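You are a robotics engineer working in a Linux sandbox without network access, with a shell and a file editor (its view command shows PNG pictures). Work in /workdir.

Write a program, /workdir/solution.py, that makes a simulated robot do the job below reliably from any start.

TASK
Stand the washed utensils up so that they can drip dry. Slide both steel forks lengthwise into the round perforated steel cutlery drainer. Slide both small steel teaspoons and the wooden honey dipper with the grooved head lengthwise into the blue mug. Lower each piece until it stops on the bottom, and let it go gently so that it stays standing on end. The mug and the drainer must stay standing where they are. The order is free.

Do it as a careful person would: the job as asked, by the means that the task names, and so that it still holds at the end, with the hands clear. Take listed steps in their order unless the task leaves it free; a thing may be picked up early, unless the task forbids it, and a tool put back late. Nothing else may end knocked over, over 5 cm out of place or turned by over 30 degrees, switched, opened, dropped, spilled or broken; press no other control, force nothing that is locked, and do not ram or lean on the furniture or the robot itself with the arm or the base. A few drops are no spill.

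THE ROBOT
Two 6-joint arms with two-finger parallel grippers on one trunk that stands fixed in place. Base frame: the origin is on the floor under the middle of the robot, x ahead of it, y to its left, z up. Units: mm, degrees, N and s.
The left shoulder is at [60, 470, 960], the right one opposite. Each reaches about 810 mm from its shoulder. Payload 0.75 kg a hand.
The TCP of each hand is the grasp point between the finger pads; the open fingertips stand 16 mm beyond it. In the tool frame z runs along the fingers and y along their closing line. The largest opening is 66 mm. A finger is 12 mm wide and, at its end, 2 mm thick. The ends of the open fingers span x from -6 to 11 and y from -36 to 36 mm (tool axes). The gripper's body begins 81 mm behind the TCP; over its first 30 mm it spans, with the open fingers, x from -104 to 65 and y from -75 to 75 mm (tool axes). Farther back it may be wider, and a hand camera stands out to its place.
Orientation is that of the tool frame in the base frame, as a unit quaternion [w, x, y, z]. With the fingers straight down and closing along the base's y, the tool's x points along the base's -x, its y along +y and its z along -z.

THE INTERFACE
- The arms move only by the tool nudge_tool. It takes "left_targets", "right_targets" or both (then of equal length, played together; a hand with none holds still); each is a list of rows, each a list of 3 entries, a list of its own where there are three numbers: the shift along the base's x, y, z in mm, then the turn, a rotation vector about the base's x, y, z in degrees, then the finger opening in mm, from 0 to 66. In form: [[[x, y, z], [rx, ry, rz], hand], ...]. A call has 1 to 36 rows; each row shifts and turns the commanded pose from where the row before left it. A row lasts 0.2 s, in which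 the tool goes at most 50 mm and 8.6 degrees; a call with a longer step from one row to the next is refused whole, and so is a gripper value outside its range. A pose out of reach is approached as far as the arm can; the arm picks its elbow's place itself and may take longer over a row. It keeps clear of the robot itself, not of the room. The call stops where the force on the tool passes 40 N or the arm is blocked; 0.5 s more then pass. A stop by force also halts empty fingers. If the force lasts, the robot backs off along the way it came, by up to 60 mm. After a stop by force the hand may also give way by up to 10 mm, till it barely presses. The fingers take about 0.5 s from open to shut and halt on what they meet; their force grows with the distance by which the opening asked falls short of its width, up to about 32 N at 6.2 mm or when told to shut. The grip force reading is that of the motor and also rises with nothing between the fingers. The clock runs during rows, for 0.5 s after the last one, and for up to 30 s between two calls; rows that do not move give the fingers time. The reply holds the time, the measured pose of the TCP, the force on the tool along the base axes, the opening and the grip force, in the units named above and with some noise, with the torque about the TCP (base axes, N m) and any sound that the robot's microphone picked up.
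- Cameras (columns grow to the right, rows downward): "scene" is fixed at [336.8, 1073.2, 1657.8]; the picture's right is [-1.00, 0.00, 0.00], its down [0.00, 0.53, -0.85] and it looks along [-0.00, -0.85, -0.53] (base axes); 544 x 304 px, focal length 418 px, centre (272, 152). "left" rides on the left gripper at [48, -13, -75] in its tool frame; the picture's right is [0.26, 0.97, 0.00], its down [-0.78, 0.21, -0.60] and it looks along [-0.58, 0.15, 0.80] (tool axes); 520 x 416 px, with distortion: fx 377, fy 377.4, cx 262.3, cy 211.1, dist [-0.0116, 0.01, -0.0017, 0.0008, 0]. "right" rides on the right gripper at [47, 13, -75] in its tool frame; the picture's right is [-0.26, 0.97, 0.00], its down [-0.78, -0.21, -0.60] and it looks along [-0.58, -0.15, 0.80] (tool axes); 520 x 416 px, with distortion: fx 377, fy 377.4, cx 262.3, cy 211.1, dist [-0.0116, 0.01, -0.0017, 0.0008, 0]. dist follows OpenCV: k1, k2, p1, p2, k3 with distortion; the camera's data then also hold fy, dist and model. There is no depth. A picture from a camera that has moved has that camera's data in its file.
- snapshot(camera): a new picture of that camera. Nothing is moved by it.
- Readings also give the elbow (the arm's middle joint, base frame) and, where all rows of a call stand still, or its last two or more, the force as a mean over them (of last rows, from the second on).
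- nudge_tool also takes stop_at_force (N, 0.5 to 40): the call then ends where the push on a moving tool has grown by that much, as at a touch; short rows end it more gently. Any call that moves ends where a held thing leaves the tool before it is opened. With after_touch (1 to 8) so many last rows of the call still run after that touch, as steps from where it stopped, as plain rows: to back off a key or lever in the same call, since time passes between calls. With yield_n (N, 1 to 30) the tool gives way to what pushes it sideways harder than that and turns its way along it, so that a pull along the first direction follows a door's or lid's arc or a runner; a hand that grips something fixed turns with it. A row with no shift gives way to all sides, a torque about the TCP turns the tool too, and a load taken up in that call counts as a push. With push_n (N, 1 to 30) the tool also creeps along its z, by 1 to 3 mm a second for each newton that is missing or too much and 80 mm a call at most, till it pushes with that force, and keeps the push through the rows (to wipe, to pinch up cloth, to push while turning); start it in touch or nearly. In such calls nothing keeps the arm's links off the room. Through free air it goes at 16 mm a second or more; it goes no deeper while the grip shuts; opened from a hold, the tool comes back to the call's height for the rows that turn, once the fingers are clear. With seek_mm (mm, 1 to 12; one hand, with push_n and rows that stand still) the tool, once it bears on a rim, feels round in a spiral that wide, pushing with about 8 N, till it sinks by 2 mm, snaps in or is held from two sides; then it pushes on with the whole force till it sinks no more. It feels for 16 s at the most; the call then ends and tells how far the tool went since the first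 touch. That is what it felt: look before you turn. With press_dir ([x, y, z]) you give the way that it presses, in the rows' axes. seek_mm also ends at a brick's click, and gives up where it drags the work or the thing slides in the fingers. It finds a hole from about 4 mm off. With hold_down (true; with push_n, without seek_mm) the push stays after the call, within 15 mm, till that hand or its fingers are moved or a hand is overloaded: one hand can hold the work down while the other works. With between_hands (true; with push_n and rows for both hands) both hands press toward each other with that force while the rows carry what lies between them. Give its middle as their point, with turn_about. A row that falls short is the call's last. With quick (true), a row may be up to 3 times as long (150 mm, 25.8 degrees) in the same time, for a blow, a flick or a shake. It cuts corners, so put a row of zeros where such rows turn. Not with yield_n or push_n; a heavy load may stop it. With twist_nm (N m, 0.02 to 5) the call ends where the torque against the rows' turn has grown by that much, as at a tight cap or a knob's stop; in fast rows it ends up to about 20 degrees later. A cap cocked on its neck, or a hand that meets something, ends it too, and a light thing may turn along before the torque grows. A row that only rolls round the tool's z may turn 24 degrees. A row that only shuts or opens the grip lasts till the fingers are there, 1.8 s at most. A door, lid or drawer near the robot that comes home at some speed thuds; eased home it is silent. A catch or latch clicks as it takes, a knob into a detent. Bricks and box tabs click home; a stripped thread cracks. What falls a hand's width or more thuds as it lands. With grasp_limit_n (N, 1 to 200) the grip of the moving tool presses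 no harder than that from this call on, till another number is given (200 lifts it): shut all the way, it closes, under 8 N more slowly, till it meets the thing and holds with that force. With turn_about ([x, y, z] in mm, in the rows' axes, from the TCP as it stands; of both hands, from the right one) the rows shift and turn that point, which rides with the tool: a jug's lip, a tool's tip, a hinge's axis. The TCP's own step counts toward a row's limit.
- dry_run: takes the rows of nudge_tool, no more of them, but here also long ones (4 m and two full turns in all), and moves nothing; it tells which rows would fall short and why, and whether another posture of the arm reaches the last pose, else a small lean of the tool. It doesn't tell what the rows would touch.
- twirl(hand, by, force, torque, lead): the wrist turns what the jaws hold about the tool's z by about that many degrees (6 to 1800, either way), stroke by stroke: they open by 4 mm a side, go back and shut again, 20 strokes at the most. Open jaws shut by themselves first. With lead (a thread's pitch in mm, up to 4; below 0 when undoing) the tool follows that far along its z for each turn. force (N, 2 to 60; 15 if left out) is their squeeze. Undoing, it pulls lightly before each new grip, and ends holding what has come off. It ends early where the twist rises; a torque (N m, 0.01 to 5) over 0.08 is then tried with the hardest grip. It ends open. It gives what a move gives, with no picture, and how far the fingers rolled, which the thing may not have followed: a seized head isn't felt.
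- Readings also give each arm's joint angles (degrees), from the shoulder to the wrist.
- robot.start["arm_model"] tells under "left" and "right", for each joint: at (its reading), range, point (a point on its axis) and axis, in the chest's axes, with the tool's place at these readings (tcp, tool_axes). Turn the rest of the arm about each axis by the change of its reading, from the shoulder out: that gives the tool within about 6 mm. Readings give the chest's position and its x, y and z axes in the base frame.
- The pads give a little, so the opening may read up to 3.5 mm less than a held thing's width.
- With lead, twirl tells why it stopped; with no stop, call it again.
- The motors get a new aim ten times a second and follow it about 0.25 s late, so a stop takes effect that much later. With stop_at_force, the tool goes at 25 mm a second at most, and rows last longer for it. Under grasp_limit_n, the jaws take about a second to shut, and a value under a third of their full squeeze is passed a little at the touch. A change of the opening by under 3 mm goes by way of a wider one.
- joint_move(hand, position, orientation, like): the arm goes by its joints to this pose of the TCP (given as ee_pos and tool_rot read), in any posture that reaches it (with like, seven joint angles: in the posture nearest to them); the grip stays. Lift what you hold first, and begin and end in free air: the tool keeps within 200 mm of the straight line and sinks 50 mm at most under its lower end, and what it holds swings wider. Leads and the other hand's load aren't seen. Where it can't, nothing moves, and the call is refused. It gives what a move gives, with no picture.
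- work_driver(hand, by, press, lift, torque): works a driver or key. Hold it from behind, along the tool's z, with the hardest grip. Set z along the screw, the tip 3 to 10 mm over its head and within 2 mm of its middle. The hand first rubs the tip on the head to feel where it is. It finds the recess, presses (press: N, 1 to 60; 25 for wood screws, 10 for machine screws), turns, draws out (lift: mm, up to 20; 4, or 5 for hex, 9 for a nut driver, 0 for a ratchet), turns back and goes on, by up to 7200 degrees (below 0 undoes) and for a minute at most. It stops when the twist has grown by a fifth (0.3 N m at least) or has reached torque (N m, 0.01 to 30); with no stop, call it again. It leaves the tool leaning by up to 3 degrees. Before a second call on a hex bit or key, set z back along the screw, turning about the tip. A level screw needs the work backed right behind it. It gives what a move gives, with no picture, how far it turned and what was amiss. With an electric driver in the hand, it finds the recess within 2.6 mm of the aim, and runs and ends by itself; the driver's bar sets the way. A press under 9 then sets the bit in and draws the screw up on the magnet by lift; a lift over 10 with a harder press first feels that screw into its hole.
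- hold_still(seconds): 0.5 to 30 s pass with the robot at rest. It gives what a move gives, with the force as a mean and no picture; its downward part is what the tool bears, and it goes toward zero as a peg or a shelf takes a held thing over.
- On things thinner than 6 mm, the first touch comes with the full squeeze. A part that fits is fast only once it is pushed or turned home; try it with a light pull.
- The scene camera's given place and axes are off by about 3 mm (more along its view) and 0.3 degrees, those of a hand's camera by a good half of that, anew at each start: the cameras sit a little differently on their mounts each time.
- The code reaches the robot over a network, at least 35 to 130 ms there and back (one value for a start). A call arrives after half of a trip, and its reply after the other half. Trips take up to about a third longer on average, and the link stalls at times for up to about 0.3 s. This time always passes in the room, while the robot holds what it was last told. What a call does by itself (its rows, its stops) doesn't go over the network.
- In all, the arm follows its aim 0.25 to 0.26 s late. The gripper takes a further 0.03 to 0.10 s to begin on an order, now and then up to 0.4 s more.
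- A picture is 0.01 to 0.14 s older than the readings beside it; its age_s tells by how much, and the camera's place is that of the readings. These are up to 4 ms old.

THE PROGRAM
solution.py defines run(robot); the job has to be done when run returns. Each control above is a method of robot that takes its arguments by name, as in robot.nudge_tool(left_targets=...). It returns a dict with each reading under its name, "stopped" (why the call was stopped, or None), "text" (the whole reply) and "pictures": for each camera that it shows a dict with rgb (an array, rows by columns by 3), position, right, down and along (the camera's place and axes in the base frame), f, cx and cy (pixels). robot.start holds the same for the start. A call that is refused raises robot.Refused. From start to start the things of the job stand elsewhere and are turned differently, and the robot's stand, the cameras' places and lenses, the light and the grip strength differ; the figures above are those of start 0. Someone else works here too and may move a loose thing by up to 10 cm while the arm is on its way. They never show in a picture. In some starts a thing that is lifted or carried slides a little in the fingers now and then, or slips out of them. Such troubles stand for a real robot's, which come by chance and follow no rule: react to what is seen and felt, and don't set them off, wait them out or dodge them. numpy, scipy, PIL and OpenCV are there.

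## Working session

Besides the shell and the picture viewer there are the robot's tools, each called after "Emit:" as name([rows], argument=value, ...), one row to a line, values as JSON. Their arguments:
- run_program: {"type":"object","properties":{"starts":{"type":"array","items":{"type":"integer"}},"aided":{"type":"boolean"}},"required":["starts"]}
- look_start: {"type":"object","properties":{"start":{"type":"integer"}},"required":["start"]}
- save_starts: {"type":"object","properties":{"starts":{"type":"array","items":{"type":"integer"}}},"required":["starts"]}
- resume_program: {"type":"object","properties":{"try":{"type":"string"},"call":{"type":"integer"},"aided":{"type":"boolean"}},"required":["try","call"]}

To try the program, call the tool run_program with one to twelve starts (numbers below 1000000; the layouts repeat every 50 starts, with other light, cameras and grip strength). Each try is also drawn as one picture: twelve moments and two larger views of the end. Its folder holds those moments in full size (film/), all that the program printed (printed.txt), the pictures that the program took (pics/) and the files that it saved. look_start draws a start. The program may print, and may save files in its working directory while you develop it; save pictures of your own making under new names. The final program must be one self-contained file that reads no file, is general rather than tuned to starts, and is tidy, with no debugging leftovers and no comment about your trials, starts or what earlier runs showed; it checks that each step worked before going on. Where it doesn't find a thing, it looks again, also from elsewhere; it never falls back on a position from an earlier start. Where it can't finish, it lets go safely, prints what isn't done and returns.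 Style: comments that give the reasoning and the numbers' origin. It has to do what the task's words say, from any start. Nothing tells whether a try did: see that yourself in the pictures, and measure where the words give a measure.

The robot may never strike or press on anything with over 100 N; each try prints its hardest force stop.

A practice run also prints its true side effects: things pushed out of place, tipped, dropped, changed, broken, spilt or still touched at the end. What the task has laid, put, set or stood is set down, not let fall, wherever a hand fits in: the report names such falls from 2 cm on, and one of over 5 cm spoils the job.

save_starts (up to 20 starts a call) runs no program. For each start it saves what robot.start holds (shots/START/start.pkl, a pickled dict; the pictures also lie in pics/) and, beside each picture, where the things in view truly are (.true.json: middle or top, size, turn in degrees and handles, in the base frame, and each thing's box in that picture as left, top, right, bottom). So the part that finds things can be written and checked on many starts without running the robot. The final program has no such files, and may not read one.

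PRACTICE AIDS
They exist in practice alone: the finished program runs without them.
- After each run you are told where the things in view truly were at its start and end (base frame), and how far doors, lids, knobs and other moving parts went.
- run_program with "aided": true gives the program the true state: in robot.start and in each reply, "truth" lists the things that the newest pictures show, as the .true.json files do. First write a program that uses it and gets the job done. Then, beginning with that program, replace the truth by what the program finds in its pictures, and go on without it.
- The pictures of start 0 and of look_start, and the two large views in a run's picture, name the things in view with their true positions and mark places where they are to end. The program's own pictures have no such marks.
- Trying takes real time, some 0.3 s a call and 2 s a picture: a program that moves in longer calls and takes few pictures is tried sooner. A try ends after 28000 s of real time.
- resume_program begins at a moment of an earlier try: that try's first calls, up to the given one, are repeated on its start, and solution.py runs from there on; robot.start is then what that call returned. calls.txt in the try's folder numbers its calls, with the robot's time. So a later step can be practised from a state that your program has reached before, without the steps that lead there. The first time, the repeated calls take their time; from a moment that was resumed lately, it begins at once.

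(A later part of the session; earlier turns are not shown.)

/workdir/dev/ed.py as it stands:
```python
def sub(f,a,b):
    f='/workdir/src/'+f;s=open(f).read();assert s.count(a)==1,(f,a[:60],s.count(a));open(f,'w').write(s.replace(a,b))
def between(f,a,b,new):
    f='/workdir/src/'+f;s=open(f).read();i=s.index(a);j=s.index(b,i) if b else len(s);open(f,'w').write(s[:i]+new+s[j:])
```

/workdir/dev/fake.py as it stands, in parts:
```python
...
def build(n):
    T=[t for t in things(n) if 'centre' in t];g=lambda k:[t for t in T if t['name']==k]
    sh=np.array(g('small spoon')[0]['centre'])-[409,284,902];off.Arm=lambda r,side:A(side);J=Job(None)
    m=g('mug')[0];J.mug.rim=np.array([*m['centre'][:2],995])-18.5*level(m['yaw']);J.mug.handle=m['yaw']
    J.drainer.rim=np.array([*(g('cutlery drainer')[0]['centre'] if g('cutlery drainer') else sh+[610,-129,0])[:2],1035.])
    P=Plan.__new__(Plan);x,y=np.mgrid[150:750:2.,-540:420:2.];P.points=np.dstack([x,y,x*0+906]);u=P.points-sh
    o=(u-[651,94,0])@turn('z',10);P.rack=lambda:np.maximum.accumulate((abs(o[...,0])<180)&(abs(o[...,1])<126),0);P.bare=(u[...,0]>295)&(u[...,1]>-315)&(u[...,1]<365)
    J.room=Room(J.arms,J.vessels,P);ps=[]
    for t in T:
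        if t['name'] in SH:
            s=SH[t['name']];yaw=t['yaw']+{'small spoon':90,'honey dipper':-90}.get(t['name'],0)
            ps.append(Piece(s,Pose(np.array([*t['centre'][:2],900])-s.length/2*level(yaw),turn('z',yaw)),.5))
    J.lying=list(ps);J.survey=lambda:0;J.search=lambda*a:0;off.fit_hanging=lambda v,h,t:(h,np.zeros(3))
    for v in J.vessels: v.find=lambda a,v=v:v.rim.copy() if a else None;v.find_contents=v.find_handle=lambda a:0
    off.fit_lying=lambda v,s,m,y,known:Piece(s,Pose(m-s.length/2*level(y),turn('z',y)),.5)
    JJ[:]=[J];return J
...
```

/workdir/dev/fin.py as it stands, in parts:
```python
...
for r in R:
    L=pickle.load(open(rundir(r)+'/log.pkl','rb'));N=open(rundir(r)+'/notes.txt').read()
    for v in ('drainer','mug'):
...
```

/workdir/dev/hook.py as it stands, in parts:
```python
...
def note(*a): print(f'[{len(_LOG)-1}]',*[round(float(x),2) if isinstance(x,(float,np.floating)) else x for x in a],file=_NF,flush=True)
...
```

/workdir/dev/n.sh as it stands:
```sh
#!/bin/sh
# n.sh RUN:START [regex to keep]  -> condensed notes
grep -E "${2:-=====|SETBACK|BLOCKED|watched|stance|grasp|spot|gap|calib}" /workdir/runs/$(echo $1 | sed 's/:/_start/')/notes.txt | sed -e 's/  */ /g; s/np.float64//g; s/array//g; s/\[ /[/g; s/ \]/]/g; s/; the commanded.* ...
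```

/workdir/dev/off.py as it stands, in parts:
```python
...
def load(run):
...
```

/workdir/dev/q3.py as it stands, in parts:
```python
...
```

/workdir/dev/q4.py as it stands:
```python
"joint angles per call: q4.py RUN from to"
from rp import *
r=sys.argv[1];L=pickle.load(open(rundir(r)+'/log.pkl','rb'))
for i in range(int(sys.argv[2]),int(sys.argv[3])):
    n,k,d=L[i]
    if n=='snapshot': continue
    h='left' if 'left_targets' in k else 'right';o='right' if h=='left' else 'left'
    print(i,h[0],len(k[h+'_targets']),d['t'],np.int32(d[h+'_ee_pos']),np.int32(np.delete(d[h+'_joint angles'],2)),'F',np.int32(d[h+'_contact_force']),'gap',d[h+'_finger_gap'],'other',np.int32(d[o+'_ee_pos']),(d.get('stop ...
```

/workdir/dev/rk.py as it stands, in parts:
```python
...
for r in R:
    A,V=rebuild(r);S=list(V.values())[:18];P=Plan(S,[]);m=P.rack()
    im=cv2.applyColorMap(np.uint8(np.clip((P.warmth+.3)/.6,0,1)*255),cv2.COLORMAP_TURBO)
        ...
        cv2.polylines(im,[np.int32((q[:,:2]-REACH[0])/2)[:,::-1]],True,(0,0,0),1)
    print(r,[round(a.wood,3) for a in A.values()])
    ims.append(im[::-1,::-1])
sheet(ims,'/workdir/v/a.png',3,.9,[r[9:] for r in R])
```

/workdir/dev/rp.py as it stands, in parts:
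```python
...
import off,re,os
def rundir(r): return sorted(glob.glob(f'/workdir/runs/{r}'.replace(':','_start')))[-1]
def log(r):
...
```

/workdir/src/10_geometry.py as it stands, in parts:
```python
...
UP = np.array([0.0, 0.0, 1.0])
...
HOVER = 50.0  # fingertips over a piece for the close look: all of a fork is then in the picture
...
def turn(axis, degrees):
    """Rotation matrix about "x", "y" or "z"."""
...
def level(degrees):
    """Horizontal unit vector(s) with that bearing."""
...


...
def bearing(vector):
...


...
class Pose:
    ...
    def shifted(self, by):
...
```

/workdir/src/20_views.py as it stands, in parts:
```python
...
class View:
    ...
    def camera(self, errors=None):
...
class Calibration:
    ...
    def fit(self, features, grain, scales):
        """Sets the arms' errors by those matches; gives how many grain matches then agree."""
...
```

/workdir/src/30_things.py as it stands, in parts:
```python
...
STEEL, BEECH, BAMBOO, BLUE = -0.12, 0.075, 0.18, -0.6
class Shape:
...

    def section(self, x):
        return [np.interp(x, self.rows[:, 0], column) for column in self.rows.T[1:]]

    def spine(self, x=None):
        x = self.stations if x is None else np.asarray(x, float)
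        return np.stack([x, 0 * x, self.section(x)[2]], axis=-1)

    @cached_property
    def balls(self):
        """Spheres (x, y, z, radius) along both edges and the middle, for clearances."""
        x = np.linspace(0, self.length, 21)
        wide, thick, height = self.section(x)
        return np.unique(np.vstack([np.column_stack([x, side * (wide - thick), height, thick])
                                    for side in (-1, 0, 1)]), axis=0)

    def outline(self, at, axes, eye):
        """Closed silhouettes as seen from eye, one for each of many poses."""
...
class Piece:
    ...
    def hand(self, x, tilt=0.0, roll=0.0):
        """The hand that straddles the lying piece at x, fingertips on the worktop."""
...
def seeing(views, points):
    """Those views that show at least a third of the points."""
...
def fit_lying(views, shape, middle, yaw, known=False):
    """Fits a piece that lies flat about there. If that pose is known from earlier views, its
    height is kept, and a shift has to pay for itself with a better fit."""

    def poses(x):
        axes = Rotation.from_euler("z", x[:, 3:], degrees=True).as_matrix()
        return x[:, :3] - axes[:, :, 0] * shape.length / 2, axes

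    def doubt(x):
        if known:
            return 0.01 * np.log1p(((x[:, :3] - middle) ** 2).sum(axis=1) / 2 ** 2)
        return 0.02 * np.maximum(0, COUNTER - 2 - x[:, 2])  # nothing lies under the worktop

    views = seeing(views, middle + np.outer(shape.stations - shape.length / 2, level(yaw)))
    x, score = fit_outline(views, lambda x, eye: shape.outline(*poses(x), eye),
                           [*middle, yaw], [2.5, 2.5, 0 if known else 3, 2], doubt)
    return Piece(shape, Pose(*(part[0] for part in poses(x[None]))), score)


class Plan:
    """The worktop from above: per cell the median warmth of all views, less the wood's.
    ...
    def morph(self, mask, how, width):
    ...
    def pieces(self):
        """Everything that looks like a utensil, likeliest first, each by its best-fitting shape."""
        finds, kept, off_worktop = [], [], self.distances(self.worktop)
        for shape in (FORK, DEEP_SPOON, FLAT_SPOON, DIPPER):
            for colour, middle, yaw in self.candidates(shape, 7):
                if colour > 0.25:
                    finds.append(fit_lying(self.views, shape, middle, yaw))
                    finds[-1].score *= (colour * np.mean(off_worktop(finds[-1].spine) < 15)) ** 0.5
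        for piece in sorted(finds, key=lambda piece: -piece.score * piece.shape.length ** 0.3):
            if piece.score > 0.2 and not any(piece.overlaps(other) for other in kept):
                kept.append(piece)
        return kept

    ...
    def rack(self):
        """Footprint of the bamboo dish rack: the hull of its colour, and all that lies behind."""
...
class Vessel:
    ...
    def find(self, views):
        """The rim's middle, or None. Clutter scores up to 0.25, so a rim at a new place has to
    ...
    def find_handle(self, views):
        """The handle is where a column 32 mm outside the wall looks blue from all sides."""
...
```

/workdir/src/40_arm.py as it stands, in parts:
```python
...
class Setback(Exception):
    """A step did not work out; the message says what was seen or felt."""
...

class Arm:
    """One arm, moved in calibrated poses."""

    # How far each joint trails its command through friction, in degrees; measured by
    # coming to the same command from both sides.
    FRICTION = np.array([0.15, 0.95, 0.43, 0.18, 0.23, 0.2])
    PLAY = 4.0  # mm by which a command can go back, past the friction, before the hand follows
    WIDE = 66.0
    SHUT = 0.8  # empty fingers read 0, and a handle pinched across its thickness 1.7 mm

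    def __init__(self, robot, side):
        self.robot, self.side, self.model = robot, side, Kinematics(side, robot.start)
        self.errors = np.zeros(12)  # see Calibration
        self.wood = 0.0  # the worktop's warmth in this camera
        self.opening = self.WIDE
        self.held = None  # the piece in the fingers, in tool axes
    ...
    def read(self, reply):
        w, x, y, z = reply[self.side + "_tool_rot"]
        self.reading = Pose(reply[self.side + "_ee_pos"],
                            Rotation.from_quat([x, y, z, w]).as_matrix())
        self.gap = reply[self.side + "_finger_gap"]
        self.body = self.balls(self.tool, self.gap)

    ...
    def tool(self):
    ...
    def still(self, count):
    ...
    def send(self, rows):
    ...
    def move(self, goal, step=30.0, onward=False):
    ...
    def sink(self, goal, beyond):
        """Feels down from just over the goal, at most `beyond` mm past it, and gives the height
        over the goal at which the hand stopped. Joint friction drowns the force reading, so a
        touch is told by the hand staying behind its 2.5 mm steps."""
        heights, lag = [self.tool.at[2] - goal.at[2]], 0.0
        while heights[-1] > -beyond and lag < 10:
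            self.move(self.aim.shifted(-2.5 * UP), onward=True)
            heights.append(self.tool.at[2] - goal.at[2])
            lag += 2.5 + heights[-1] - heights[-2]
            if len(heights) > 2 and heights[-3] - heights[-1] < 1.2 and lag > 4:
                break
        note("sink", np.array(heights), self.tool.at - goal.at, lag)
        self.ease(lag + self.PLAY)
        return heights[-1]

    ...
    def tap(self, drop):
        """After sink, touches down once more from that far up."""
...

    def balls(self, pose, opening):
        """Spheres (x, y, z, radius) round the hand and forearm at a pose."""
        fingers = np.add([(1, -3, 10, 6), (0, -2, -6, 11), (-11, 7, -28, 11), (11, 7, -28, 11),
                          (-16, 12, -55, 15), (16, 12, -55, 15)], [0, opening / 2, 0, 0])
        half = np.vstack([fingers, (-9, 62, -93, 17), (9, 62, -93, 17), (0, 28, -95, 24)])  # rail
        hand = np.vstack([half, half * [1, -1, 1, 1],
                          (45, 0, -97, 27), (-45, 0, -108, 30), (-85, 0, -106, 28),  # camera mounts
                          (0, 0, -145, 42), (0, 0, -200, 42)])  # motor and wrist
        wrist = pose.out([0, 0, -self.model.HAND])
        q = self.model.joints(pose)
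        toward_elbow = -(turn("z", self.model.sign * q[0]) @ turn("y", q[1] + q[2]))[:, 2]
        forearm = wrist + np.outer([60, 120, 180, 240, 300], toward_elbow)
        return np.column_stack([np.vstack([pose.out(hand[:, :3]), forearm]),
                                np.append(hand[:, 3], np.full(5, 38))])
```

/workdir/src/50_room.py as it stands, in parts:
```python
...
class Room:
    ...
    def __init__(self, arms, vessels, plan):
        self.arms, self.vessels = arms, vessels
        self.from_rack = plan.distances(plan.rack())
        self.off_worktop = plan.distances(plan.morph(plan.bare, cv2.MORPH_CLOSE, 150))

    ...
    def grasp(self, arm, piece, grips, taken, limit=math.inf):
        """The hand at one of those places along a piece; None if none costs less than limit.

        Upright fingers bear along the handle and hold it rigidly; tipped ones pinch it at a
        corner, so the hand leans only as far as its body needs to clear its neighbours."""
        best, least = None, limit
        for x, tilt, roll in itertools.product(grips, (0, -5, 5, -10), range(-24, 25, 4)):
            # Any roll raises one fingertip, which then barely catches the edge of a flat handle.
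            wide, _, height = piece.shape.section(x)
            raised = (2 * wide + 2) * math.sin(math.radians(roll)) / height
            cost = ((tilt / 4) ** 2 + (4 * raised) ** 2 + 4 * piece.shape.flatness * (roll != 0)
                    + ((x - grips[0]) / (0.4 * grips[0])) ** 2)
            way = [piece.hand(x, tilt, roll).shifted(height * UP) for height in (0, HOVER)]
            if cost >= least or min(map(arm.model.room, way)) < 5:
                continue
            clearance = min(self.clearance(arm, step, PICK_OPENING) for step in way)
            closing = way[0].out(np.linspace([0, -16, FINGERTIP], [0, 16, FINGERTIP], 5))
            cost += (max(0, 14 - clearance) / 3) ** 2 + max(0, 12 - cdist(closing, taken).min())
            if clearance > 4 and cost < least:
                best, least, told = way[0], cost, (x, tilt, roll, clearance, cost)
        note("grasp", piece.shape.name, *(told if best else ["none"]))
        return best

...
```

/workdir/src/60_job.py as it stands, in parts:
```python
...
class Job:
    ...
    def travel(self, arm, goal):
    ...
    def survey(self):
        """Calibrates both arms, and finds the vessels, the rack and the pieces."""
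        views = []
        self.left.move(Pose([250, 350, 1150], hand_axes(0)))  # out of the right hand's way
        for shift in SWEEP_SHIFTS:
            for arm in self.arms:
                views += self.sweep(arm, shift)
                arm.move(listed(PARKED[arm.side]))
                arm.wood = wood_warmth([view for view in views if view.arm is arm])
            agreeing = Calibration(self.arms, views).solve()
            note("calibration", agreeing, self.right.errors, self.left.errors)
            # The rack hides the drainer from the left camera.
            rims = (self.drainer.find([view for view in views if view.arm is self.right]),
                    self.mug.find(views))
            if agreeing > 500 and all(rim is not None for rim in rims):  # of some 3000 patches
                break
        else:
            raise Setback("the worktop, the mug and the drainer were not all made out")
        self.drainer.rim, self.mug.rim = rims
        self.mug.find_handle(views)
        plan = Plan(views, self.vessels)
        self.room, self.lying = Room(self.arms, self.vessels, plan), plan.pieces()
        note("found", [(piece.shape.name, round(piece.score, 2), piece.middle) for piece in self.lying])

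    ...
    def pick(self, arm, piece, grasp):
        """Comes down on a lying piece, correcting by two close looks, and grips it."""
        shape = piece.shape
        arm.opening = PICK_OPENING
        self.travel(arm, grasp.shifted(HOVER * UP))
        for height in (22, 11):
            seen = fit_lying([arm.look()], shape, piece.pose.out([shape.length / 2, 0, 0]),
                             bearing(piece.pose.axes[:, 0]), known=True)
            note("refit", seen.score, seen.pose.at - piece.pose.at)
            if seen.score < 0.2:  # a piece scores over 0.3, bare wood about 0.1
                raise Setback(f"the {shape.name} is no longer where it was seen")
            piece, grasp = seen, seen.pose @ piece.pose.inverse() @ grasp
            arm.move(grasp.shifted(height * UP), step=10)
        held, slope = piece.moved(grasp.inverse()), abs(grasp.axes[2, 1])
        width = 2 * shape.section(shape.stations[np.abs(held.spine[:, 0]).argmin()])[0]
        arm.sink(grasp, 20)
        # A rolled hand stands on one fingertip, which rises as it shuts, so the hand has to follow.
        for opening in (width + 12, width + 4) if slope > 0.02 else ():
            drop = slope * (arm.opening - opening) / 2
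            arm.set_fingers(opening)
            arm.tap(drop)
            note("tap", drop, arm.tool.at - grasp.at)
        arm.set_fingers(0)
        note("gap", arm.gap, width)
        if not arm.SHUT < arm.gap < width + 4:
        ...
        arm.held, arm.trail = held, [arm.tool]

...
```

View /workdir/v/a.png

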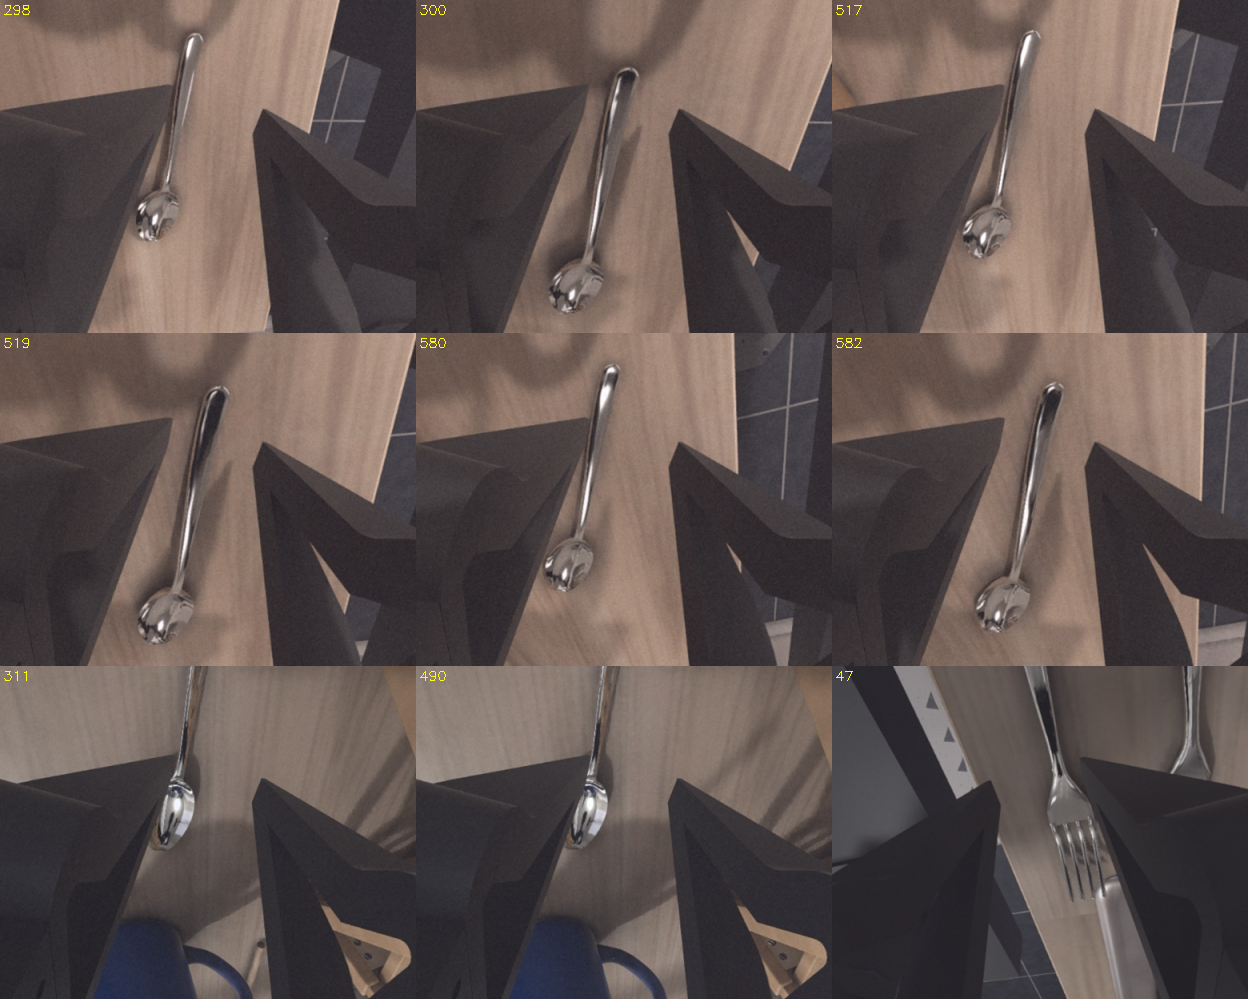

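```bash
cd /workdir/dev; python3 q4.py 019:21 301 310; python3 q4.py 019:21 521 531; python3 q4.py 019:21 584 592; cat > tb.py <<'E'
"rise of the hand at the take-back, for all picks: tb.py RUN.."
from rp import *
R=[r[14:] for a in sys.argv[1:] for r in sorted(glob.glob('/workdir/runs/'+a.replace(':','_start')+'*' * (':' not in a)))]
out=[]
for r in R:
    L=pickle.load(open(rundir(r)+'/log.pkl','rb'))
    for m in re.finditer(r'\[(\d+)\] sink .* ([\d.]+)\n',open(rundir(r)+'/notes.txt').read()):
        i=int(m[1]);h='left' if 'left_targets' in L[i][1] else 'right';g=lambda j,k:L[j][2][h+k]
        if g(i,'_finger_gap')>20: out.append((g(i+1,'_ee_pos')[2]-g(i,'_ee_pos')[2],r[:3]+':'+r[9:],i,float(m[2]),g(i-2,'_contact_force')[2],g(i,'_contact_force')[2],g(i+1,'_contact_force')[2],g(i+2,'_finger_gap'),int(g(i,'_joint angles')[3]),round(g(i-2,'_ee_pos')[2]-g(i,'_ee_pos')[2],1)))
out.sort(reverse=True);print(len(out),np.percentile([o[0] for o in out],[50,75,90]))
for o in out[:14]: print(round(o[0],1),*o[1:])
E
python3 tb.py 017 019
```

```text
301 l 2 565.7 [374   0 927] [ 54  42  50   4  81 135] F [ 18 -26   2] gap 30.0 other [ 293 -400 1177]  
302 l 2 566.7 [374   2 923] [ 54  42  51   4  80 135] F [ 15 -21   2] gap 30.0 other [ 293 -400 1177]  
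303 l 2 567.7 [374   2 922] [ 54  42  52   4  80 135] F [ 13 -18   2] gap 30.0 other [ 293 -400 1177]  
304 l 2 568.7 [374   2 920] [ 54  42  52   4  80 135] F [  9 -14   4] gap 30.0 other [ 293 -400 1177]  
305 l 2 569.6 [374   1 918] [ 54  42  52   4  79 135] F [-9 13 -2] gap 30.0 other [ 293 -400 1177]  
306 l 2 570.6 [374   1 918] [ 54  42  52   4  79 135] F [ 4 -5  4] gap 30.0 other [ 293 -400 1177]  
307 l 2 571.6 [374   1 917] [ 54  42  52   4  79 135] F [  9 -11  12] gap 29.7 other [ 293 -400 1177]  
308 l 2 572.6 [373   3 919] [ 54  42  52   4  80 135] F [-12  17  -4] gap 30.0 other [ 293 -400 1177]  
309 l 3 573.9 [373   2 920] [ 54  42  52   4  80 135] F [ 0 -1  1] gap 0.0 other [ 293 -400 1177]  
521 l 2 975.7 [370   8 925] [ 54  40  55   3  79 132] F [ 15 -22   1] gap 30.0 other [ 299 -407 1179]  
522 l 2 976.7 [370   9 922] [ 54  39  55   3  78 132] F [ 13 -17   3] gap 30.0 other [ 299 -407 1179]  
523 l 2 977.6 [370   9 921] [ 54  39  56   3  78 132] F [-9 11 -4] gap 30.0 other [ 299 -407 1179]  
524 l 2 978.6 [371   9 920] [ 54  39  56   3  78 132] F [ 6 -8  4] gap 30.0 other [ 299 -407 1179]  
525 l 2 979.6 [370   9 919] [ 54  40  56   3  78 132] F [ 1 -2  4] gap 30.0 other [ 299 -407 1179]  
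526 l 2 980.6 [371   8 918] [ 54  40  56   3  77 132] F [ 5 -4  5] gap 30.0 other [ 299 -407 1179]  
527 l 2 981.5 [371   8 918] [ 54  40  56   3  77 132] F [  9 -12  12] gap 30.2 other [ 299 -407 1179]  
528 l 2 982.5 [371   8 918] [ 54  39  57   3  77 132] F [  8 -12  16] gap 30.5 other [ 299 -407 1179]  
529 l 2 983.5 [370  10 918] [ 54  39  57   3  77 132] F [-12  16  -4] gap 30.0 other [ 299 -407 1179]  
530 l 3 984.9 [370   9 921] [ 54  39  56   3  77 132] F [0 0 3] gap 0.0 other [ 299 -407 1179]  
584 l 2 1088.6 [359  11 919] [ 55  39  58   4  78 120] F [-12  18  -4] gap 30.0 other [ 298 -402 1174]  
585 l 2 1089.6 [359  11 919] [ 55  39  58   4  78 120] F [1 0 3] gap 30.0 other [ 298 -402 1174]  
586 l 2 1090.6 [360  10 919] [ 55  39  58   4  78 120] F [ 2 -3  5] gap 30.0 other [ 298 -402 1174]  
587 l 2 1091.6 [360  10 917] [ 55  39  58   4  78 120] F [ 4 -6  9] gap 29.7 other [ 298 -402 1174]  
588 l 2 1092.5 [360  10 917] [ 55  39  58   4  77 120] F [ 10 -14  15] gap 29.7 other [ 298 -402 1174]  
589 l 2 1093.5 [360  10 917] [ 55  39  58   4  77 120] F [ 6 -8 16] gap 29.7 other [ 298 -402 1174]  
590 l 2 1094.5 [359  11 921] [ 55  39  57   4  79 120] F [-5  8 -1] gap 30.0 other [ 298 -402 1174]  
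591 l 3 1095.9 [360  11 921] [ 55  39  57   4  79 120] F [-10  13  -3] gap 0.0 other [ 298 -402 1174]  
92 [0.1 0.2 0.4]
3.5 019:21 589 9.57 9.3 16.9 -1.4 0.0 58 0.1
2.0 019:21 307 5.23 -2.9 12.2 -4.7 0.0 52 0.7
0.4 019:20 237 6.47 11.4 19.5 -0.6 8.2 98 0.1
0.4 017:14 223 6.5 7.6 20.8 1.0 8.2 98 0.2
0.4 019:6 104 6.5 11.1 21.4 -2.3 10.8 110 0.1
0.4 019:24 289 6.0 13.5 16.4 -2.0 8.1 63 0.0
0.4 019:21 108 5.68 11.6 23.3 -1.2 10.5 108 0.0
0.4 019:20 152 5.41 8.1 20.8 0.7 10.6 106 0.2
0.4 019:20 54 5.33 12.9 24.8 -0.8 10.6 120 0.4
0.4 019:18 109 6.19 11.3 18.0 -3.0 10.6 64 0.0
0.4 017:47 110 6.38 10.1 18.2 -0.1 0.0 79 0.2
0.4 017:12 103 4.22 5.8 18.1 -1.3 10.6 91 0.4
0.4 017:10 109 6.42 15.1 22.8 -0.9 10.6 109 0.0
0.3 019:19 256 6.74 12.1 18.3 0.1 8.2 84 0.0
```

```bash
cd /workdir/dev; ./n.sh 019:20 '=====|SETBACK|BLOCKED|watched|stance|down|sink|inspected|raising' 230 | awk -F'[][]' '$2>=340 || ($2>=50 && $2<=57)' | grep -v "down [0-9]* \[-\?[01]\.\?[0-9]\? -\?[01]\.\?[0-9]\? -\?[012]\.\?[0-9]\?\]"; python3 q3.py 019:20 421 440 'honey dipper' | cut -c1-130;  python3 q4.py 019:20 421 432
```

```text
[54] sink [11.1 8. 5.9 3.2 1.9 1.8 1.4] [0.5 -0.7 1.4] 5.33
[56] stance -1 0 180 0 15 [-15.3 0. 0.] 35.25 509.92 15.69 38.13 1.17
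[56] raising -1 60 -40 2 [90. 0. 0.] 35.81
[56] stance 1 48 180 0 15 [-10.2 -11.3 0.] 35.25 498.24 20.63 28.11 1.27
[56] raising 1 -100 40 2 [90. 0. 0.] 164.81
[57] stance -1.0 12 180 0 15 [-14.9 -3.2 0.] 35.25 507.53 20.63 21.22 0.51
[348] sink [11. 8.9 6.7 4.3 2.7 0.5 0. -0.2] [-0.8 -0.2 -0.2] 6.26
[358] inspected mug [339.8 -87.4 997.2] 50.0 [('teaspoon', 0.31, ([2.6, -30.2, -22.7])), ('teaspoon', 0.23, ([25.6, 9.3, -24.8]))]
[358] ===== honey dipper right [475.1 -229.6 910.8] 0.46
[366] inspected mug [340.4 -85.4 996.2] 50.0 [('teaspoon', 0.34, ([3. , -28.5, -22.1])), ('teaspoon', 0.32, ([22.1, 8.7, -24.5]))]
[378] sink [11. 8.7 5.3 3.6 1.3 0.1 0. -0.] [0.6 -1.1 -0.] 6.48
[386] stance -1 24 120 0 12 [-9.6 7. 0.] 6.62 1.85 15.06 40.67 3.92
[386] raising -1 260 -40 1 [-1.9 79. -5.] 81.44
[386] stance 1 84 60 0 12 [-9.4 6.8 0.] 7.01 1.7 8.68 19.89 4.87
[386] raising 1 20 0 1 [-51.9 79. -5.] 22.56
[387] stance 1.0 84 60 0 12 [-9.4 6.8 0.] 7.01 1.7 8.68 19.89 4.46
[399] watched 4 [-6.1 2.7 3.3] [5.6 -7.3 0.] 0.37 [-1.2 -0. -6.7]
[399] stance 1.0 84 60 0 12 [-9.4 6.8 0.] 7.01 1.7 8.1 20.56 4.45
[406] down 45 [2.1 2.9 10.]
[406] BLOCKED
[407] stance 1.0 84 60 16 12 [-13.5 -0.9 0.] 5.86 -2.93 13.05 20.93 13.39
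[419] watched 4 [-1.9 -3.4 4.4] [1.7 -1.5 0.] 0.36 [0. -0. -10.1]
[419] stance 1.0 84 60 16 12 [-13.5 -0.9 0.] 5.86 -2.93 11.96 24.83 13.54
[425] down 70 [1.2 0.8 7.1]
[436] sink [13.1 11. 7.9 5. 4.1 3.3 -0.2 -0.2 -0.3] [0.8 -0.3 -0.3] 6.58
[446] inspected mug [333.4 -79. 997.4] 60.0 [('teaspoon', 0.37, ([3.1, -12.6, -33.2])), ('honey dipper', 0.28, ([-21.3, 16.6, -17.])), ('teaspoon', 0.13, ([9.9, 15.7, -28.7]))]
421 nudg r [ 291.3  -70.7 1179.7] z [22. 97. 10.] gap 6.9 ('honey', [304, -68, 1118], 50, 169, [-63.0, -0.0, -1.0]) 
422 nudg r [ 291.7  -70.4 1160.8] z [21. 97.  9.] gap 6.9 ('honey', [304, -68, 1099], 50, 169, [-63.0, 0.0, -1.0]) 
423 nudg r [ 293.   -71.3 1148. ] z [22. 97.  9.] gap 6.9 ('honey', [305, -69, 1086], 50, 169, [-63.0, -0.0, -1.0]) 
424 nudg r [ 291.9  -69.9 1135. ] z [22. 97.  9.] gap 6.9 ('honey', [304, -67, 1073], 50, 169, [-63.0, -0.0, -0.0]) 
425 nudg r [ 291.4  -71.8 1126.2] z [22. 97. 11.] gap 6.9 ('honey', [306, -69, 1065], 50, 167, [-63.0, 1.0, -1.0]) 
426 nudg r [ 292.7  -71.2 1091.7] z [21. 97.  8.] gap 6.9 ('honey', [305, -71, 1030], 52, 167, [-63.0, 0.0, -2.0]) 
427 nudg r [ 292.8  -71.2 1072.5] z [23. 97.  9.] gap 6.9 ('honey', [305, -71, 1011], 51, 167, [-63.0, 0.0, -2.0]) 
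428 nudg r [ 291.5  -69.8 1062.5] z [21. 97.  9.] gap 6.9 ('honey', [305, -70, 1002], 53, 166, [-62.0, 1.0, -3.0]) 
429 nudg r [ 291.7  -70.2 1060.4] z [21. 97.  9.] gap 6.9 ('honey', [305, -70, 999], 53, 166, [-63.0, 1.0, -3.0]) 
430 nudg r [ 292.3  -70.1 1057.3] z [21. 97.  9.] gap 6.9 ('honey', [305, -71, 996], 53, 166, [-63.0, 1.0, -4.0]) 
431 nudg r [ 292.3  -70.4 1054.4] z [21. 97.  9.] gap 6.9 ('honey', [304, -71, 993], 53, 166, [-62.0, 0.0, -4.0]) 
432 nudg r [ 292.3  -70.6 1053.5] z [22. 97.  9.] gap 6.9 ('honey', [304, -71, 992], 53, 166, [-63.0, -0.0, -4.0]) 
433 nudg r [ 292.7  -70.8 1052.7] z [22. 97. 10.] gap 6.9 ('honey', [305, -71, 992], 53, 167, [-62.0, 0.0, -3.0]) 
434 nudg r [ 292.6  -70.8 1049.2] z [22. 97.  9.] gap 6.9 ('honey', [304, -71, 988], 53, 167, [-62.0, -1.0, -3.0]) 
435 nudg r [ 293.1  -70.7 1049.2] z [22. 97. 10.] gap 6.9 ('honey', [305, -71, 988], 53, 167, [-62.0, -0.0, -4.0]) 
436 nudg r [ 293.   -70.8 1049.1] z [22. 97. 11.] gap 6.9 ('honey', [305, -71, 988], 53, 167, [-62.0, -1.0, -4.0]) 
437 nudg r [ 292.1  -71.  1047.9] z [21. 97.  9.] gap 6.9 ('honey', [304, -72, 987], 53, 166, [-62.0, 0.0, -4.0]) 
438 nudg r [ 291.1  -70.  1047. ] z [21. 97.  9.] gap 10.9 ('honey', [314, -65, 979], 48, 153, [-71.0, 9.0, 4.0]) 
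439 nudg r [ 291.1  -69.9 1046.4] z [21. 97.  9.] gap 23.8 ('honey', [314, -65, 979], 48, 153, [-71.0, 9.0, 4.0]) 
421 r 5 781.4 [ 278  -64 1165] [ 49 -11 123 125  37  35] F [0 0 6] gap 6.9 other [ 297  356 1177]  
422 r 5 783.0 [ 277  -64 1146] [ 49 -10 125 127  39  32] F [-1  1  6] gap 6.9 other [ 296  356 1177]  
423 r 4 784.4 [ 278  -65 1134] [ 49  -9 126 130  41  29] F [ 0 -1  6] gap 6.9 other [ 296  356 1177]  
424 r 4 785.8 [ 276  -63 1121] [ 49  -7 128 132  43  26] F [0 0 6] gap 6.9 other [ 296  356 1177]  
425 r 4 787.2 [ 275  -65 1112] [ 49  -6 129 134  46  22] F [ 1  1 10] gap 6.9 other [ 296  356 1177]  
426 r 7 789.2 [ 275  -64 1077] [ 48  -2 132 136  50  18] F [0 0 4] gap 6.9 other [ 296  356 1177]  
427 r 4 790.6 [ 273  -64 1059] [ 49   0 133 139  52  15] F [2 0 8] gap 6.9 other [ 296  356 1177]  
428 r 3 791.8 [ 272  -63 1049] [ 49   1 134 140  55  13] F [1 1 8] gap 6.9 other [ 296  356 1177]  
429 r 2 792.8 [ 272  -63 1047] [ 49   2 134 140  55  13] F [1 2 7] gap 6.9 other [ 296  356 1177]  
430 r 2 793.8 [ 272  -63 1044] [ 49   2 134 140  56  12] F [0 0 7] gap 6.9 other [ 296  356 1177]  
431 r 2 794.8 [ 272  -63 1041] [ 49   2 134 140  56  12] F [2 2 8] gap 6.9 other [ 296  356 1177]  
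```

```bash
cd /workdir/dev; cat replay.py st.py w3.py; grep -h watched ../runs/01[79]_*/notes.txt | sed -e 's/  */ /g; s/\[ /[/g' | awk '{$1="";$2="";print}' | python3 -c "
import sys,re,numpy as np
X=np.array([[float(x) for x in re.findall(r'-?[\d.]+',l)] for l in sys.stdin]);np.set_printoptions(precision=1,suppress=True)
print(len(X),'rms',np.sqrt((X**2).mean(0)));print(np.sort(np.hypot(X[:,4],X[:,5]))[::-1][:25]);print(np.sort(np.hypot(X[:,1],X[:,2]))[::-1][:25])"
```

```text
"replays a run's own solution.py on its log; dumps states at watch/inspect/pick -> runs/X/states.pkl"
import sys,os,pickle,glob,cv2,numpy as np
os.environ['OMP_NUM_THREADS']='1'
def replay(d):
    L=pickle.load(open(d+'/log.pkl','rb'))
    for n,k,r in L:
        for p in r['pictures'].values(): p['rgb']=cv2.imdecode(p['rgb'],1)
    class R:
        start=L[0][2];i=0;Refused=ValueError
        def __getattr__(s,n):
            def f(**k):
                R.i+=1;assert L[R.i][0]==n,(R.i,n);return L[R.i][2]
            return f
    G={};exec(open(d+'/solution.py').read().split('# ---- dev hook')[0],G);G['note']=G['print']=lambda*a:0
    S=[];J=G['Job'];P=lambda p:(p.at,p.axes);nm=lambda s:[k for k in('FORK','DEEP_SPOON','FLAT_SPOON','DIPPER') if G[k] is s][0]
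    PP=lambda p:p and (nm(p.shape),*P(p.pose))
    def wrap(name):
        f=getattr(J,name)
        def g(self,arm,x,*a):
            i=R.i;e=dict(kind=name,side=arm.side,tool=P(arm.tool),held=PP(arm.held))
            if name=='pick': e['piece']=PP(x)
            e['call']=i
            r=f(self,arm,x,*a)
            if name!='pick': e.update(vessel=x.name,rim=x.rim,contents=[PP(p) for p in x.contents])
            else: e.update(held=PP(arm.held),tool=P(arm.tool))
            e['views']=[j for j in range(i+1,R.i+1) if L[j][0]=='snapshot'];S.append(e);return r
        setattr(J,name,g)
    for n in('watch','inspect','pick'): wrap(n)
    try: G['run'](R())
    except Exception as e: print('end',R.i,repr(e)[:50])
    pickle.dump(S,open(d+'/states.pkl','wb'))
for a in sys.argv[1:]: replay('/workdir/runs/'+a.replace(':','_start'))
from rp import *
import off
def PC(p): return p and Piece(getattr(off,p[0]),Pose(p[1],p[2]))
def ves(e):
    v=Vessel("drainer",57,135,132,[]) if e['vessel']=='drainer' else Vessel("mug",38,95,88,[])
    v.rim=e['rim'];v.contents=[PC(p) for p in e['contents']];return v
def states(runs,kind):
    for r in runs:
        A,V=rebuild(r)
        for e in pickle.load(open(rundir(r)+'/states.pkl','rb')):
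            if e['kind']==kind:
                e['run']=r;e['V']=[V[i] for i in e['views']];e['all']=V;e['tool']=Pose(*e['tool']);e['held']=PC(e['held']);yield e
R15=['015:5','015:6','015:7','015:10']
def crop(v,im,P,w,h):
    c=v.pixels(P[None])[0];return cv2.getRectSubPix(im,(w,h),(float(np.clip(c[0],w/2,520-w/2)),float(np.clip(c[1],h/2,416-h/2))))
"watcher fits against truth"
import os;os.environ['OMP_NUM_THREADS']=os.environ['OPENBLAS_NUM_THREADS']='1'
from st import *
off.note=lambda*a:0;cv2.setNumThreads(1)
H={id(FORK):('fork',11),id(DEEP_SPOON):('teaspoon',7),id(FLAT_SPOON):('small spoon',2),id(DIPPER):('honey dipper',9)}
IM=[]
for r in sys.argv[1:]:
    A,V=rebuild(r);L=pickle.load(open(rundir(r)+'/log.pkl','rb'));rims={}
    def tool(h,i):
        while L[i][0]=='snapshot': i-=1
        a=A[h];a.read(L[i][2]);return a.model.pose(a.model.joints(a.reading)+a.errors[:6])
    for e in pickle.load(open(rundir(r)+'/states.pkl','rb')):
        if e['kind']=='pick': continue
        v=ves(e);W=[V[i] for i in e['views']];v.rim=rims.get(e['vessel'],v.rim)
        if e['kind']=='inspect': rims[e['vessel']]=v.find(W);continue
        if len(W)!=4: continue
        h=e['side'];start=tool(h,e['call']);held=PC(e['held']);ch=[]
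        for a,b in(W[:2],W[2:]): ch+=[a.against(b,start@tool(h,a.i).inverse()),b.against(a,start@tool(h,b.i).inverse())]
        rim=v.find(W);o=rim-v.rim;p,aside=fit_hanging(ch,held,start.shifted(o))
        nm,z=H[id(held.shape)];U=W[0].truth+W[3].truth;t=min([t for t in W[0].truth if t['name']==nm],key=lambda t:-t['centre'][2])
        m=[t for t in U if 'centre' in t and t['name']==('mug' if v.name=='mug' else 'cutlery drainer')][0]
        tr=np.r_[m['centre'][:2],995]-18.5*level(m['yaw']) if v.name=='mug' else np.r_[m['centre'][:2],1035]
        c=[held.shape.length/2,0,z];true=t['centre']-tr
        print(r,e['call'],nm[:5],'%.2f'%p.score,'tilt',t['tilt'],*[round(np.degrees(np.arccos((start.axes@q.pose.axes)[2,2 if nm[0] in 'ft' else 0]))) for q in(held,p)],'aside',aside[:2],'tip',start.axes@(p.spine[-1]-held.spine[-1])+aside,'| blind err',start.out(held.pose.out(c))-v.rim-true,'seen err',start.out(p.pose.out(c))+aside-v.rim-true,flush=True)
        for w in ch[::2]:
            im=bgr(w);q=p.moved(start.shifted(o+aside));IM.append(crop(w,im,q.middle,130,230));drawp(w,im,q);IM.append(crop(w,im,q.middle,130,230))
sheet(IM,'/workdir/v/a.png',8,1.5)
72 rms [4.  2.1 2.1 2.7 2.3 2.4 0.  0.4 3.2 0.  6.2]
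[9.2 6.5 5.7 5.4 5.2 5.2 5.2 4.9 4.6 4.6 4.4 4.4 4.4 4.3 4.3 4.2 4.  4.
 3.9 3.9 3.8 3.7 3.6 3.5 3.5]
[7.7 6.7 5.8 4.9 4.5 4.1 4.1 4.1 4.1 4.  4.  4.  3.9 3.9 3.7 3.7 3.7 3.7
 3.7 3.6 3.5 3.4 3.3 3.2 3.1]
```

```bash
cd /workdir/dev; python3 - <<'E'
s=open('replay.py').read()
s=s.replace("            e['call']=i\n","            else: e['rim0']=x.rim.copy()\n            e['call']=i\n")
s=s.replace("e.update(vessel=x.name,","e.update(held1=PP(arm.held),vessel=x.name,")
s=s.replace("import sys,os,pickle,glob,cv2,numpy as np\nos.environ['OMP_NUM_THREADS']='1'","import os;os.environ['OMP_NUM_THREADS']=os.environ['OPENBLAS_NUM_THREADS']='1'\nimport sys,pickle,glob,cv2,numpy as np;cv2.setNumThreads(1)")
open('replay.py','w').write(s)
E
(python3 replay.py 019:20 019:6 019:17 019:18 017:10 017:12 017:14 > /tmp/r1.txt 2>&1 &) ; (python3 replay.py 019:19 019:21 019:23 019:24 017:33 017:47 017:6 > /tmp/r2.txt 2>&1 &)
cat > /tmp/e.py <<'E'
import sys;sys.path.insert(0,'/workdir/dev')
from ed import *
between('30_things.py','    def rack(self):','\n\nclass Vessel','''    def rack(self):
        """Footprint of the bamboo dish rack with all that lies behind it, or None.

        Its two feet, 250 mm apart, are the only parts that come out sharp: bamboo shows within
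        their outer corners and bare wood round them."""
        bamboo = np.float32(np.clip(2 * self.warmth / BAMBOO - 0.7, 0, 1))
        grid = np.mgrid[-90:91, -90:91].transpose(1, 2, 0) * self.CELL
        fits = []
        for yaw in range(-40, 41, 2):
            x, y = grid @ level(yaw)[:2], np.abs(grid @ level(yaw + 90)[:2]) - 125
            inside = (y < 0) & (-y < x + 10) & (x > 0) & (x < 70)
            around = (y > -50) & (y < 25) & (x > -25) & (x < 70) & ((y > 0) | (x < 0))
            score = cv2.filter2D(bamboo, -1, inside / inside.sum() - around / around.sum())
            fits.append((score.max(), yaw, self.points.reshape(-1, 3)[score.argmax()]))
        score, yaw, front = max(fits, key=lambda fit: fit[0])
        note("rack", score, yaw, front)
        offset = (self.points - front) @ turn("z", yaw)
        mask = (offset[..., 0] > -10) & (np.abs(offset[..., 1]) < 130)  # its rails overhang a little
        return np.maximum.accumulate(mask, axis=0) if score > 0.55 else None  # one foot gives 0.5
''')
E
python3 /tmp/e.py; sed -i 's/ims.append(im\[::-1,::-1\])/ims.append(im[::-1,::-1][:200,60:330])/; s/,3,.9,/,7,.7,/' rk.py; python3 - <<'E'
s=open('/workdir/dev/rk.py').read()
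s=s.replace("    print(r,[round(a.wood,3) for a in A.values()])\n","    print(r,'%.2f'%NN[-1][1],NN[-1][2],((NN[-1][3]-c)@turn('z',10))[:2] if T else '')\n").replace("ims=[]","ims=[];NN=[];off.note=lambda*a:NN.append(a)")
open('/workdir/dev/rk.py','w').write(s)
E
python3 rk.py 019 017
```

```text
019_start17 0.81 14 [-173.3    2.1]
019_start18 0.67 8 [-183.2   -8.3]
019_start19 0.76 10 [-167.4    1.1]
019_start20 0.57 12 [-169.3    1.4]
019_start21 0.69 8 [-160.1    7.9]Traceback (most recent call last):
  File "/workdir/dev/rk.py", line 8, in <module>
    cv2.drawContours(im,cv2.findContours(np.uint8(m),0,1)[0],-1,(255,255,255),1)
                                         ~~~~~~~~^^^
TypeError: int() argument must be a string, a bytes-like object or a real number, not 'NoneType'
```

```bash
cd /workdir/dev; cat > /tmp/e.py <<'E'
import sys;sys.path.insert(0,'/workdir/dev')
from ed import *
between('30_things.py','    def rack(self):','\n\nclass Vessel','''    def rack(self):
        """Footprint of the bamboo dish rack with all that lies behind it; None unless the outer
        corners of both its feet, 250 mm apart, are seen. Its taller parts smear out behind them."""
        bamboo = self.morph(self.warmth > 0.75 * BAMBOO, cv2.MORPH_OPEN, 6)
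        _, patches = cv2.connectedComponents(np.uint8(self.morph(bamboo, cv2.MORPH_DILATE, 12)))
        areas = np.bincount(patches.ravel(), bamboo.ravel()) * self.CELL ** 2
        points = self.points[bamboo & (areas[patches] > 1000)]  # more than the dipper's head
        if not len(points):
            return None
        left, right = (points[(points @ level(toward)).argmax()] for toward in (150, -130))
        note("rack", np.linalg.norm(left - right), bearing(left - right) - 90, (left + right) / 2)
        if abs(np.linalg.norm(left - right) - 250) > 30:
            return None
        offset = (self.points - (left + right) / 2) @ turn("z", bearing(left - right) - 90)
        # The upper rails overhang the feet by about 10 mm.
        return np.maximum.accumulate((offset[..., 0] > -10) & (np.abs(offset[..., 1]) < 133), axis=0)
''')
E
python3 /tmp/e.py; sed -i "s/,NN\[-1\]\[2\],/,'%.1f'%NN[-1][2],/; s/m=P.rack()/m=P.rack();m=P.bare\&False if m is None else m/" rk.py; python3 rk.py 019 017 016 015 013 012| paste - - 
```

```text
019_start17 245.15 11.8 [-164.4    0.6]	019_start18 244.75 11.3 [-167.5  -11.1]
019_start19 245.15 11.8 [-165.1   -3.4]	019_start20 253.84 10.0 [-161.3    1. ]
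019_start21 242.10 12.9 [-166.     2.9]	019_start23 244.75 11.3 [-166.4   -5.2]
019_start24 240.83 11.5 [-165.2   -9.5]	019_start6 543.54 29.3 [ -76.7 -135.7]
017_start10 557.58 32.6 [ -63.2 -134.1]	017_start12 242.79 11.4 [-156.4   -5.9]
017_start14 245.57 12.2 [-161.8   -1.9]	017_start33 242.10 12.9 [-166.     2.9]
017_start47 241.66 12.4 [-163.4    0.4]	017_start6 543.54 29.3 [ -76.7 -135.7]
016_start12 244.75 11.3 [-156.2   -4.9]	016_start14 245.15 11.8 [-162.4    0.2]
016_start16 236.91 11.7 [-161.8   -1.9]	016_start6 545.51 29.7 [ -74.4 -134.1]
015_start10 529.60 31.4 [ -73.5 -123.1]	015_start5 243.61 12.3 [-161.6   -0.9]
015_start6 539.07 29.3 [ -77.  -131.6]	015_start7 241.66 12.4 [-164.1   -3.6]
013_start10 524.11 31.3 [ -75.1 -120.8]	013_start5 243.61 12.3 [-161.6   -0.9]
013_start6 548.00 29.3 [ -75.8 -135.9]	013_start7 241.24 12.0 [-165.1   -3.4]
012_start0 246.00 12.7 [-164.1    2.5]	012_start1 241.66 12.4 [-166.1   -3.2]
012_start2 244.50 13.2 [-171.1    2.8]	012_start3 245.57 12.2 [-168.1   -2.9]
```

```bash
cd /workdir/dev; cat > /tmp/e.py <<'E'
import sys;sys.path.insert(0,'/workdir/dev')
from ed import *
sub('30_things.py','''        left, right = (points[(points @ level(toward)).argmax()] for toward in (150, -130))
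''','''        feet = points[points[:, 0] < points[:, 0].min() + 100]
        left, right = (feet[(feet @ level(toward)).argmax()] for toward in (135, -135))
''')
sub('30_things.py','''        # The upper rails overhang the feet by about 10 mm.
        return np.maximum.accumulate((offset[..., 0] > -10) & (np.abs(offset[..., 1]) < 133), axis=0)
''','''        # The upper rails overhang the feet by about 10 mm.
        return np.maximum.accumulate((offset[..., 0] > -12) & (np.abs(offset[..., 1]) < 133))
''')
sub('30_things.py','''    def rack(self):''','''    @cached_property
    def rack(self):''')
sub('50_room.py','plan.rack()','plan.rack')
between('60_job.py','            # The rack hides the drainer from the left camera.','        self.room, self.lying = Room','''            # The rack hides the drainer from the left camera.
            self.drainer.rim = self.drainer.find([view for view in views if view.arm is self.right])
            self.mug.rim = self.mug.find(views)
            # Of some 3000 patches of grain, nearly all agree after a good calibration.
            if agreeing > 500 and all(vessel.rim is not None for vessel in self.vessels):
                plan = Plan(views, self.vessels)
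                if plan.rack is not None:
                    break
        else:
            raise Setback("the worktop, the rack, the mug and the drainer were not all made out")
        self.mug.find_handle(views)
''')
# take-back by force feedback
between('40_arm.py','        heights, lag = [self.tool.at[2] - goal.at[2]], 0.0','    def balls(','''        heights, lags = [self.tool.at[2] - goal.at[2]], []
        while heights[-1] > -beyond and sum(lags) < 12:
            self.move(self.aim.shifted(-2.5 * UP), onward=True)
            heights.append(self.tool.at[2] - goal.at[2])
            lags.append(2.5 + heights[-1] - heights[-2])
            if sum(lags[-2:]) > 3.8 and sum(lags) > 4:
                break
        note("sink", np.array(heights), self.tool.at - goal.at, sum(lags))
        self.ease(max(0, sum(lags[-3:])))
        return heights[-1]

    def press(self, depth):
        """Lowers the command alone, wherever the hand is."""
        self.send([[[0, 0, -float(depth)], [0, 0, 0], self.opening]] + self.still(2))

    def ease(self, lag):
        """Stops pressing, since fingers that shut under load jam, yet lifts nothing: takes back the
        lag, and then up to 4.5 mm of the friction's play till the force reads next to nothing."""
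        for rise in (lag, 1.5, 1.5, 1.5):
            self.press(-rise)
            if self.force[2] < 3:
                break

''')
sub('40_arm.py','''    PLAY = 4.0  # mm by which a command can go back, past the friction, before the hand follows
''','')
sub('40_arm.py','''        self.gap = reply[self.side + "_finger_gap"]
''','''        self.gap, self.force = reply[self.side + "_finger_gap"], reply[self.side + "_contact_force"]
''')
sub('60_job.py','''            arm.tap(drop)
''','''            arm.press(drop + 6)
            arm.ease(3)
''')
sub('60_job.py','''        self.travel(arm, grasp.shifted(HOVER * UP))
        for height in (22, 11):''','''        self.travel(arm, approach(grasp, HOVER))
        for height in (22, 11):''')
sub('60_job.py','''            arm.move(grasp.shifted(height * UP), step=10)''','''            arm.move(approach(grasp, height), step=10)''')
sub('50_room.py','''            way = [piece.hand(x, tilt, roll).shifted(height * UP) for height in (0, HOVER)]''','''            way = [approach(piece.hand(x, tilt, roll), height) for height in (0, HOVER)]''')
sub('50_room.py','''wide, _, height = piece.shape.section(x)
            raised = (2 * wide + 2) * math.sin(math.radians(roll)) / height''','''wide, _, high = piece.shape.section(x)
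            raised = (2 * wide + 2) * math.sin(math.radians(roll)) / high''')
sub('40_arm.py','''class Arm:
''','''def approach(grasp, height):
    """The hand so high over a grasp. Till the last 11 mm a rolled hand comes along its slant,
    which keeps the piece in sight between the fingers."""
    closing = grasp.axes[:, 1]
    return grasp.shifted(height * UP - max(0, height - 11) * closing[2] * closing)


class Arm:
''')
sub('30_things.py','''    views = seeing(views, middle + np.outer(shape.stations - shape.length / 2, level(yaw)))
''','')
sub('30_things.py','''                    finds.append(fit_lying(self.views, shape, middle, yaw))
''','''                    line = middle + np.outer(shape.stations - shape.length / 2, level(yaw))
                    finds.append(fit_lying(seeing(self.views, line), shape, middle, yaw))
''')
E
python3 /tmp/e.py; sed -i 's/P.rack()/P.rack/' rk.py; sed -i 's/P.rack=lambda:/P.rack=/' fake.py; python3 rk.py 019 017 016:16 015:5 015:7 012| paste - - -; cat /tmp/r1.txt /tmp/r2.txt; ls ../runs/01[79]*/states.pkl | wc -l
```

```text
019_start17 242.03 10.5 [-164.9    3.7]	019_start18 240.07 10.6 [-169.1   -8.8]	019_start19 242.79 11.4 [-165.9   -2.2]
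019_start20 251.53 9.6 [-162.1    2.2]	019_start21 239.71 12.5 [-166.8    4. ]	019_start23 242.40 10.9 [-167.2   -4. ]
019_start24 238.48 11.1 [-166.    -8.3]	019_start6 239.28 12.1 [-162.3    1.2]	017_start10 231.84 10.4 [-167.     9.1]
017_start12 243.65 9.9 [-154.9   -3.1]	017_start14 238.48 11.1 [-164.2    1.5]	017_start33 234.96 11.8 [-168.5    6.3]
017_start47 240.83 11.5 [-163.1    2.4]	017_start6 239.28 12.1 [-162.3    1.2]	016_start16 234.55 11.3 [-162.6   -0.8]
015_start5 238.87 11.6 [-163.2    1.4]	015_start7 240.07 10.6 [-163.4    0.4]	012_start0 241.24 12.0 [-165.7    4.8]
012_start1 236.91 11.7 [-167.7   -0.9]	012_start2 241.24 12.0 [-171.6    5.9]	012_start3 238.48 11.1 [-170.5    0.6]
2
```

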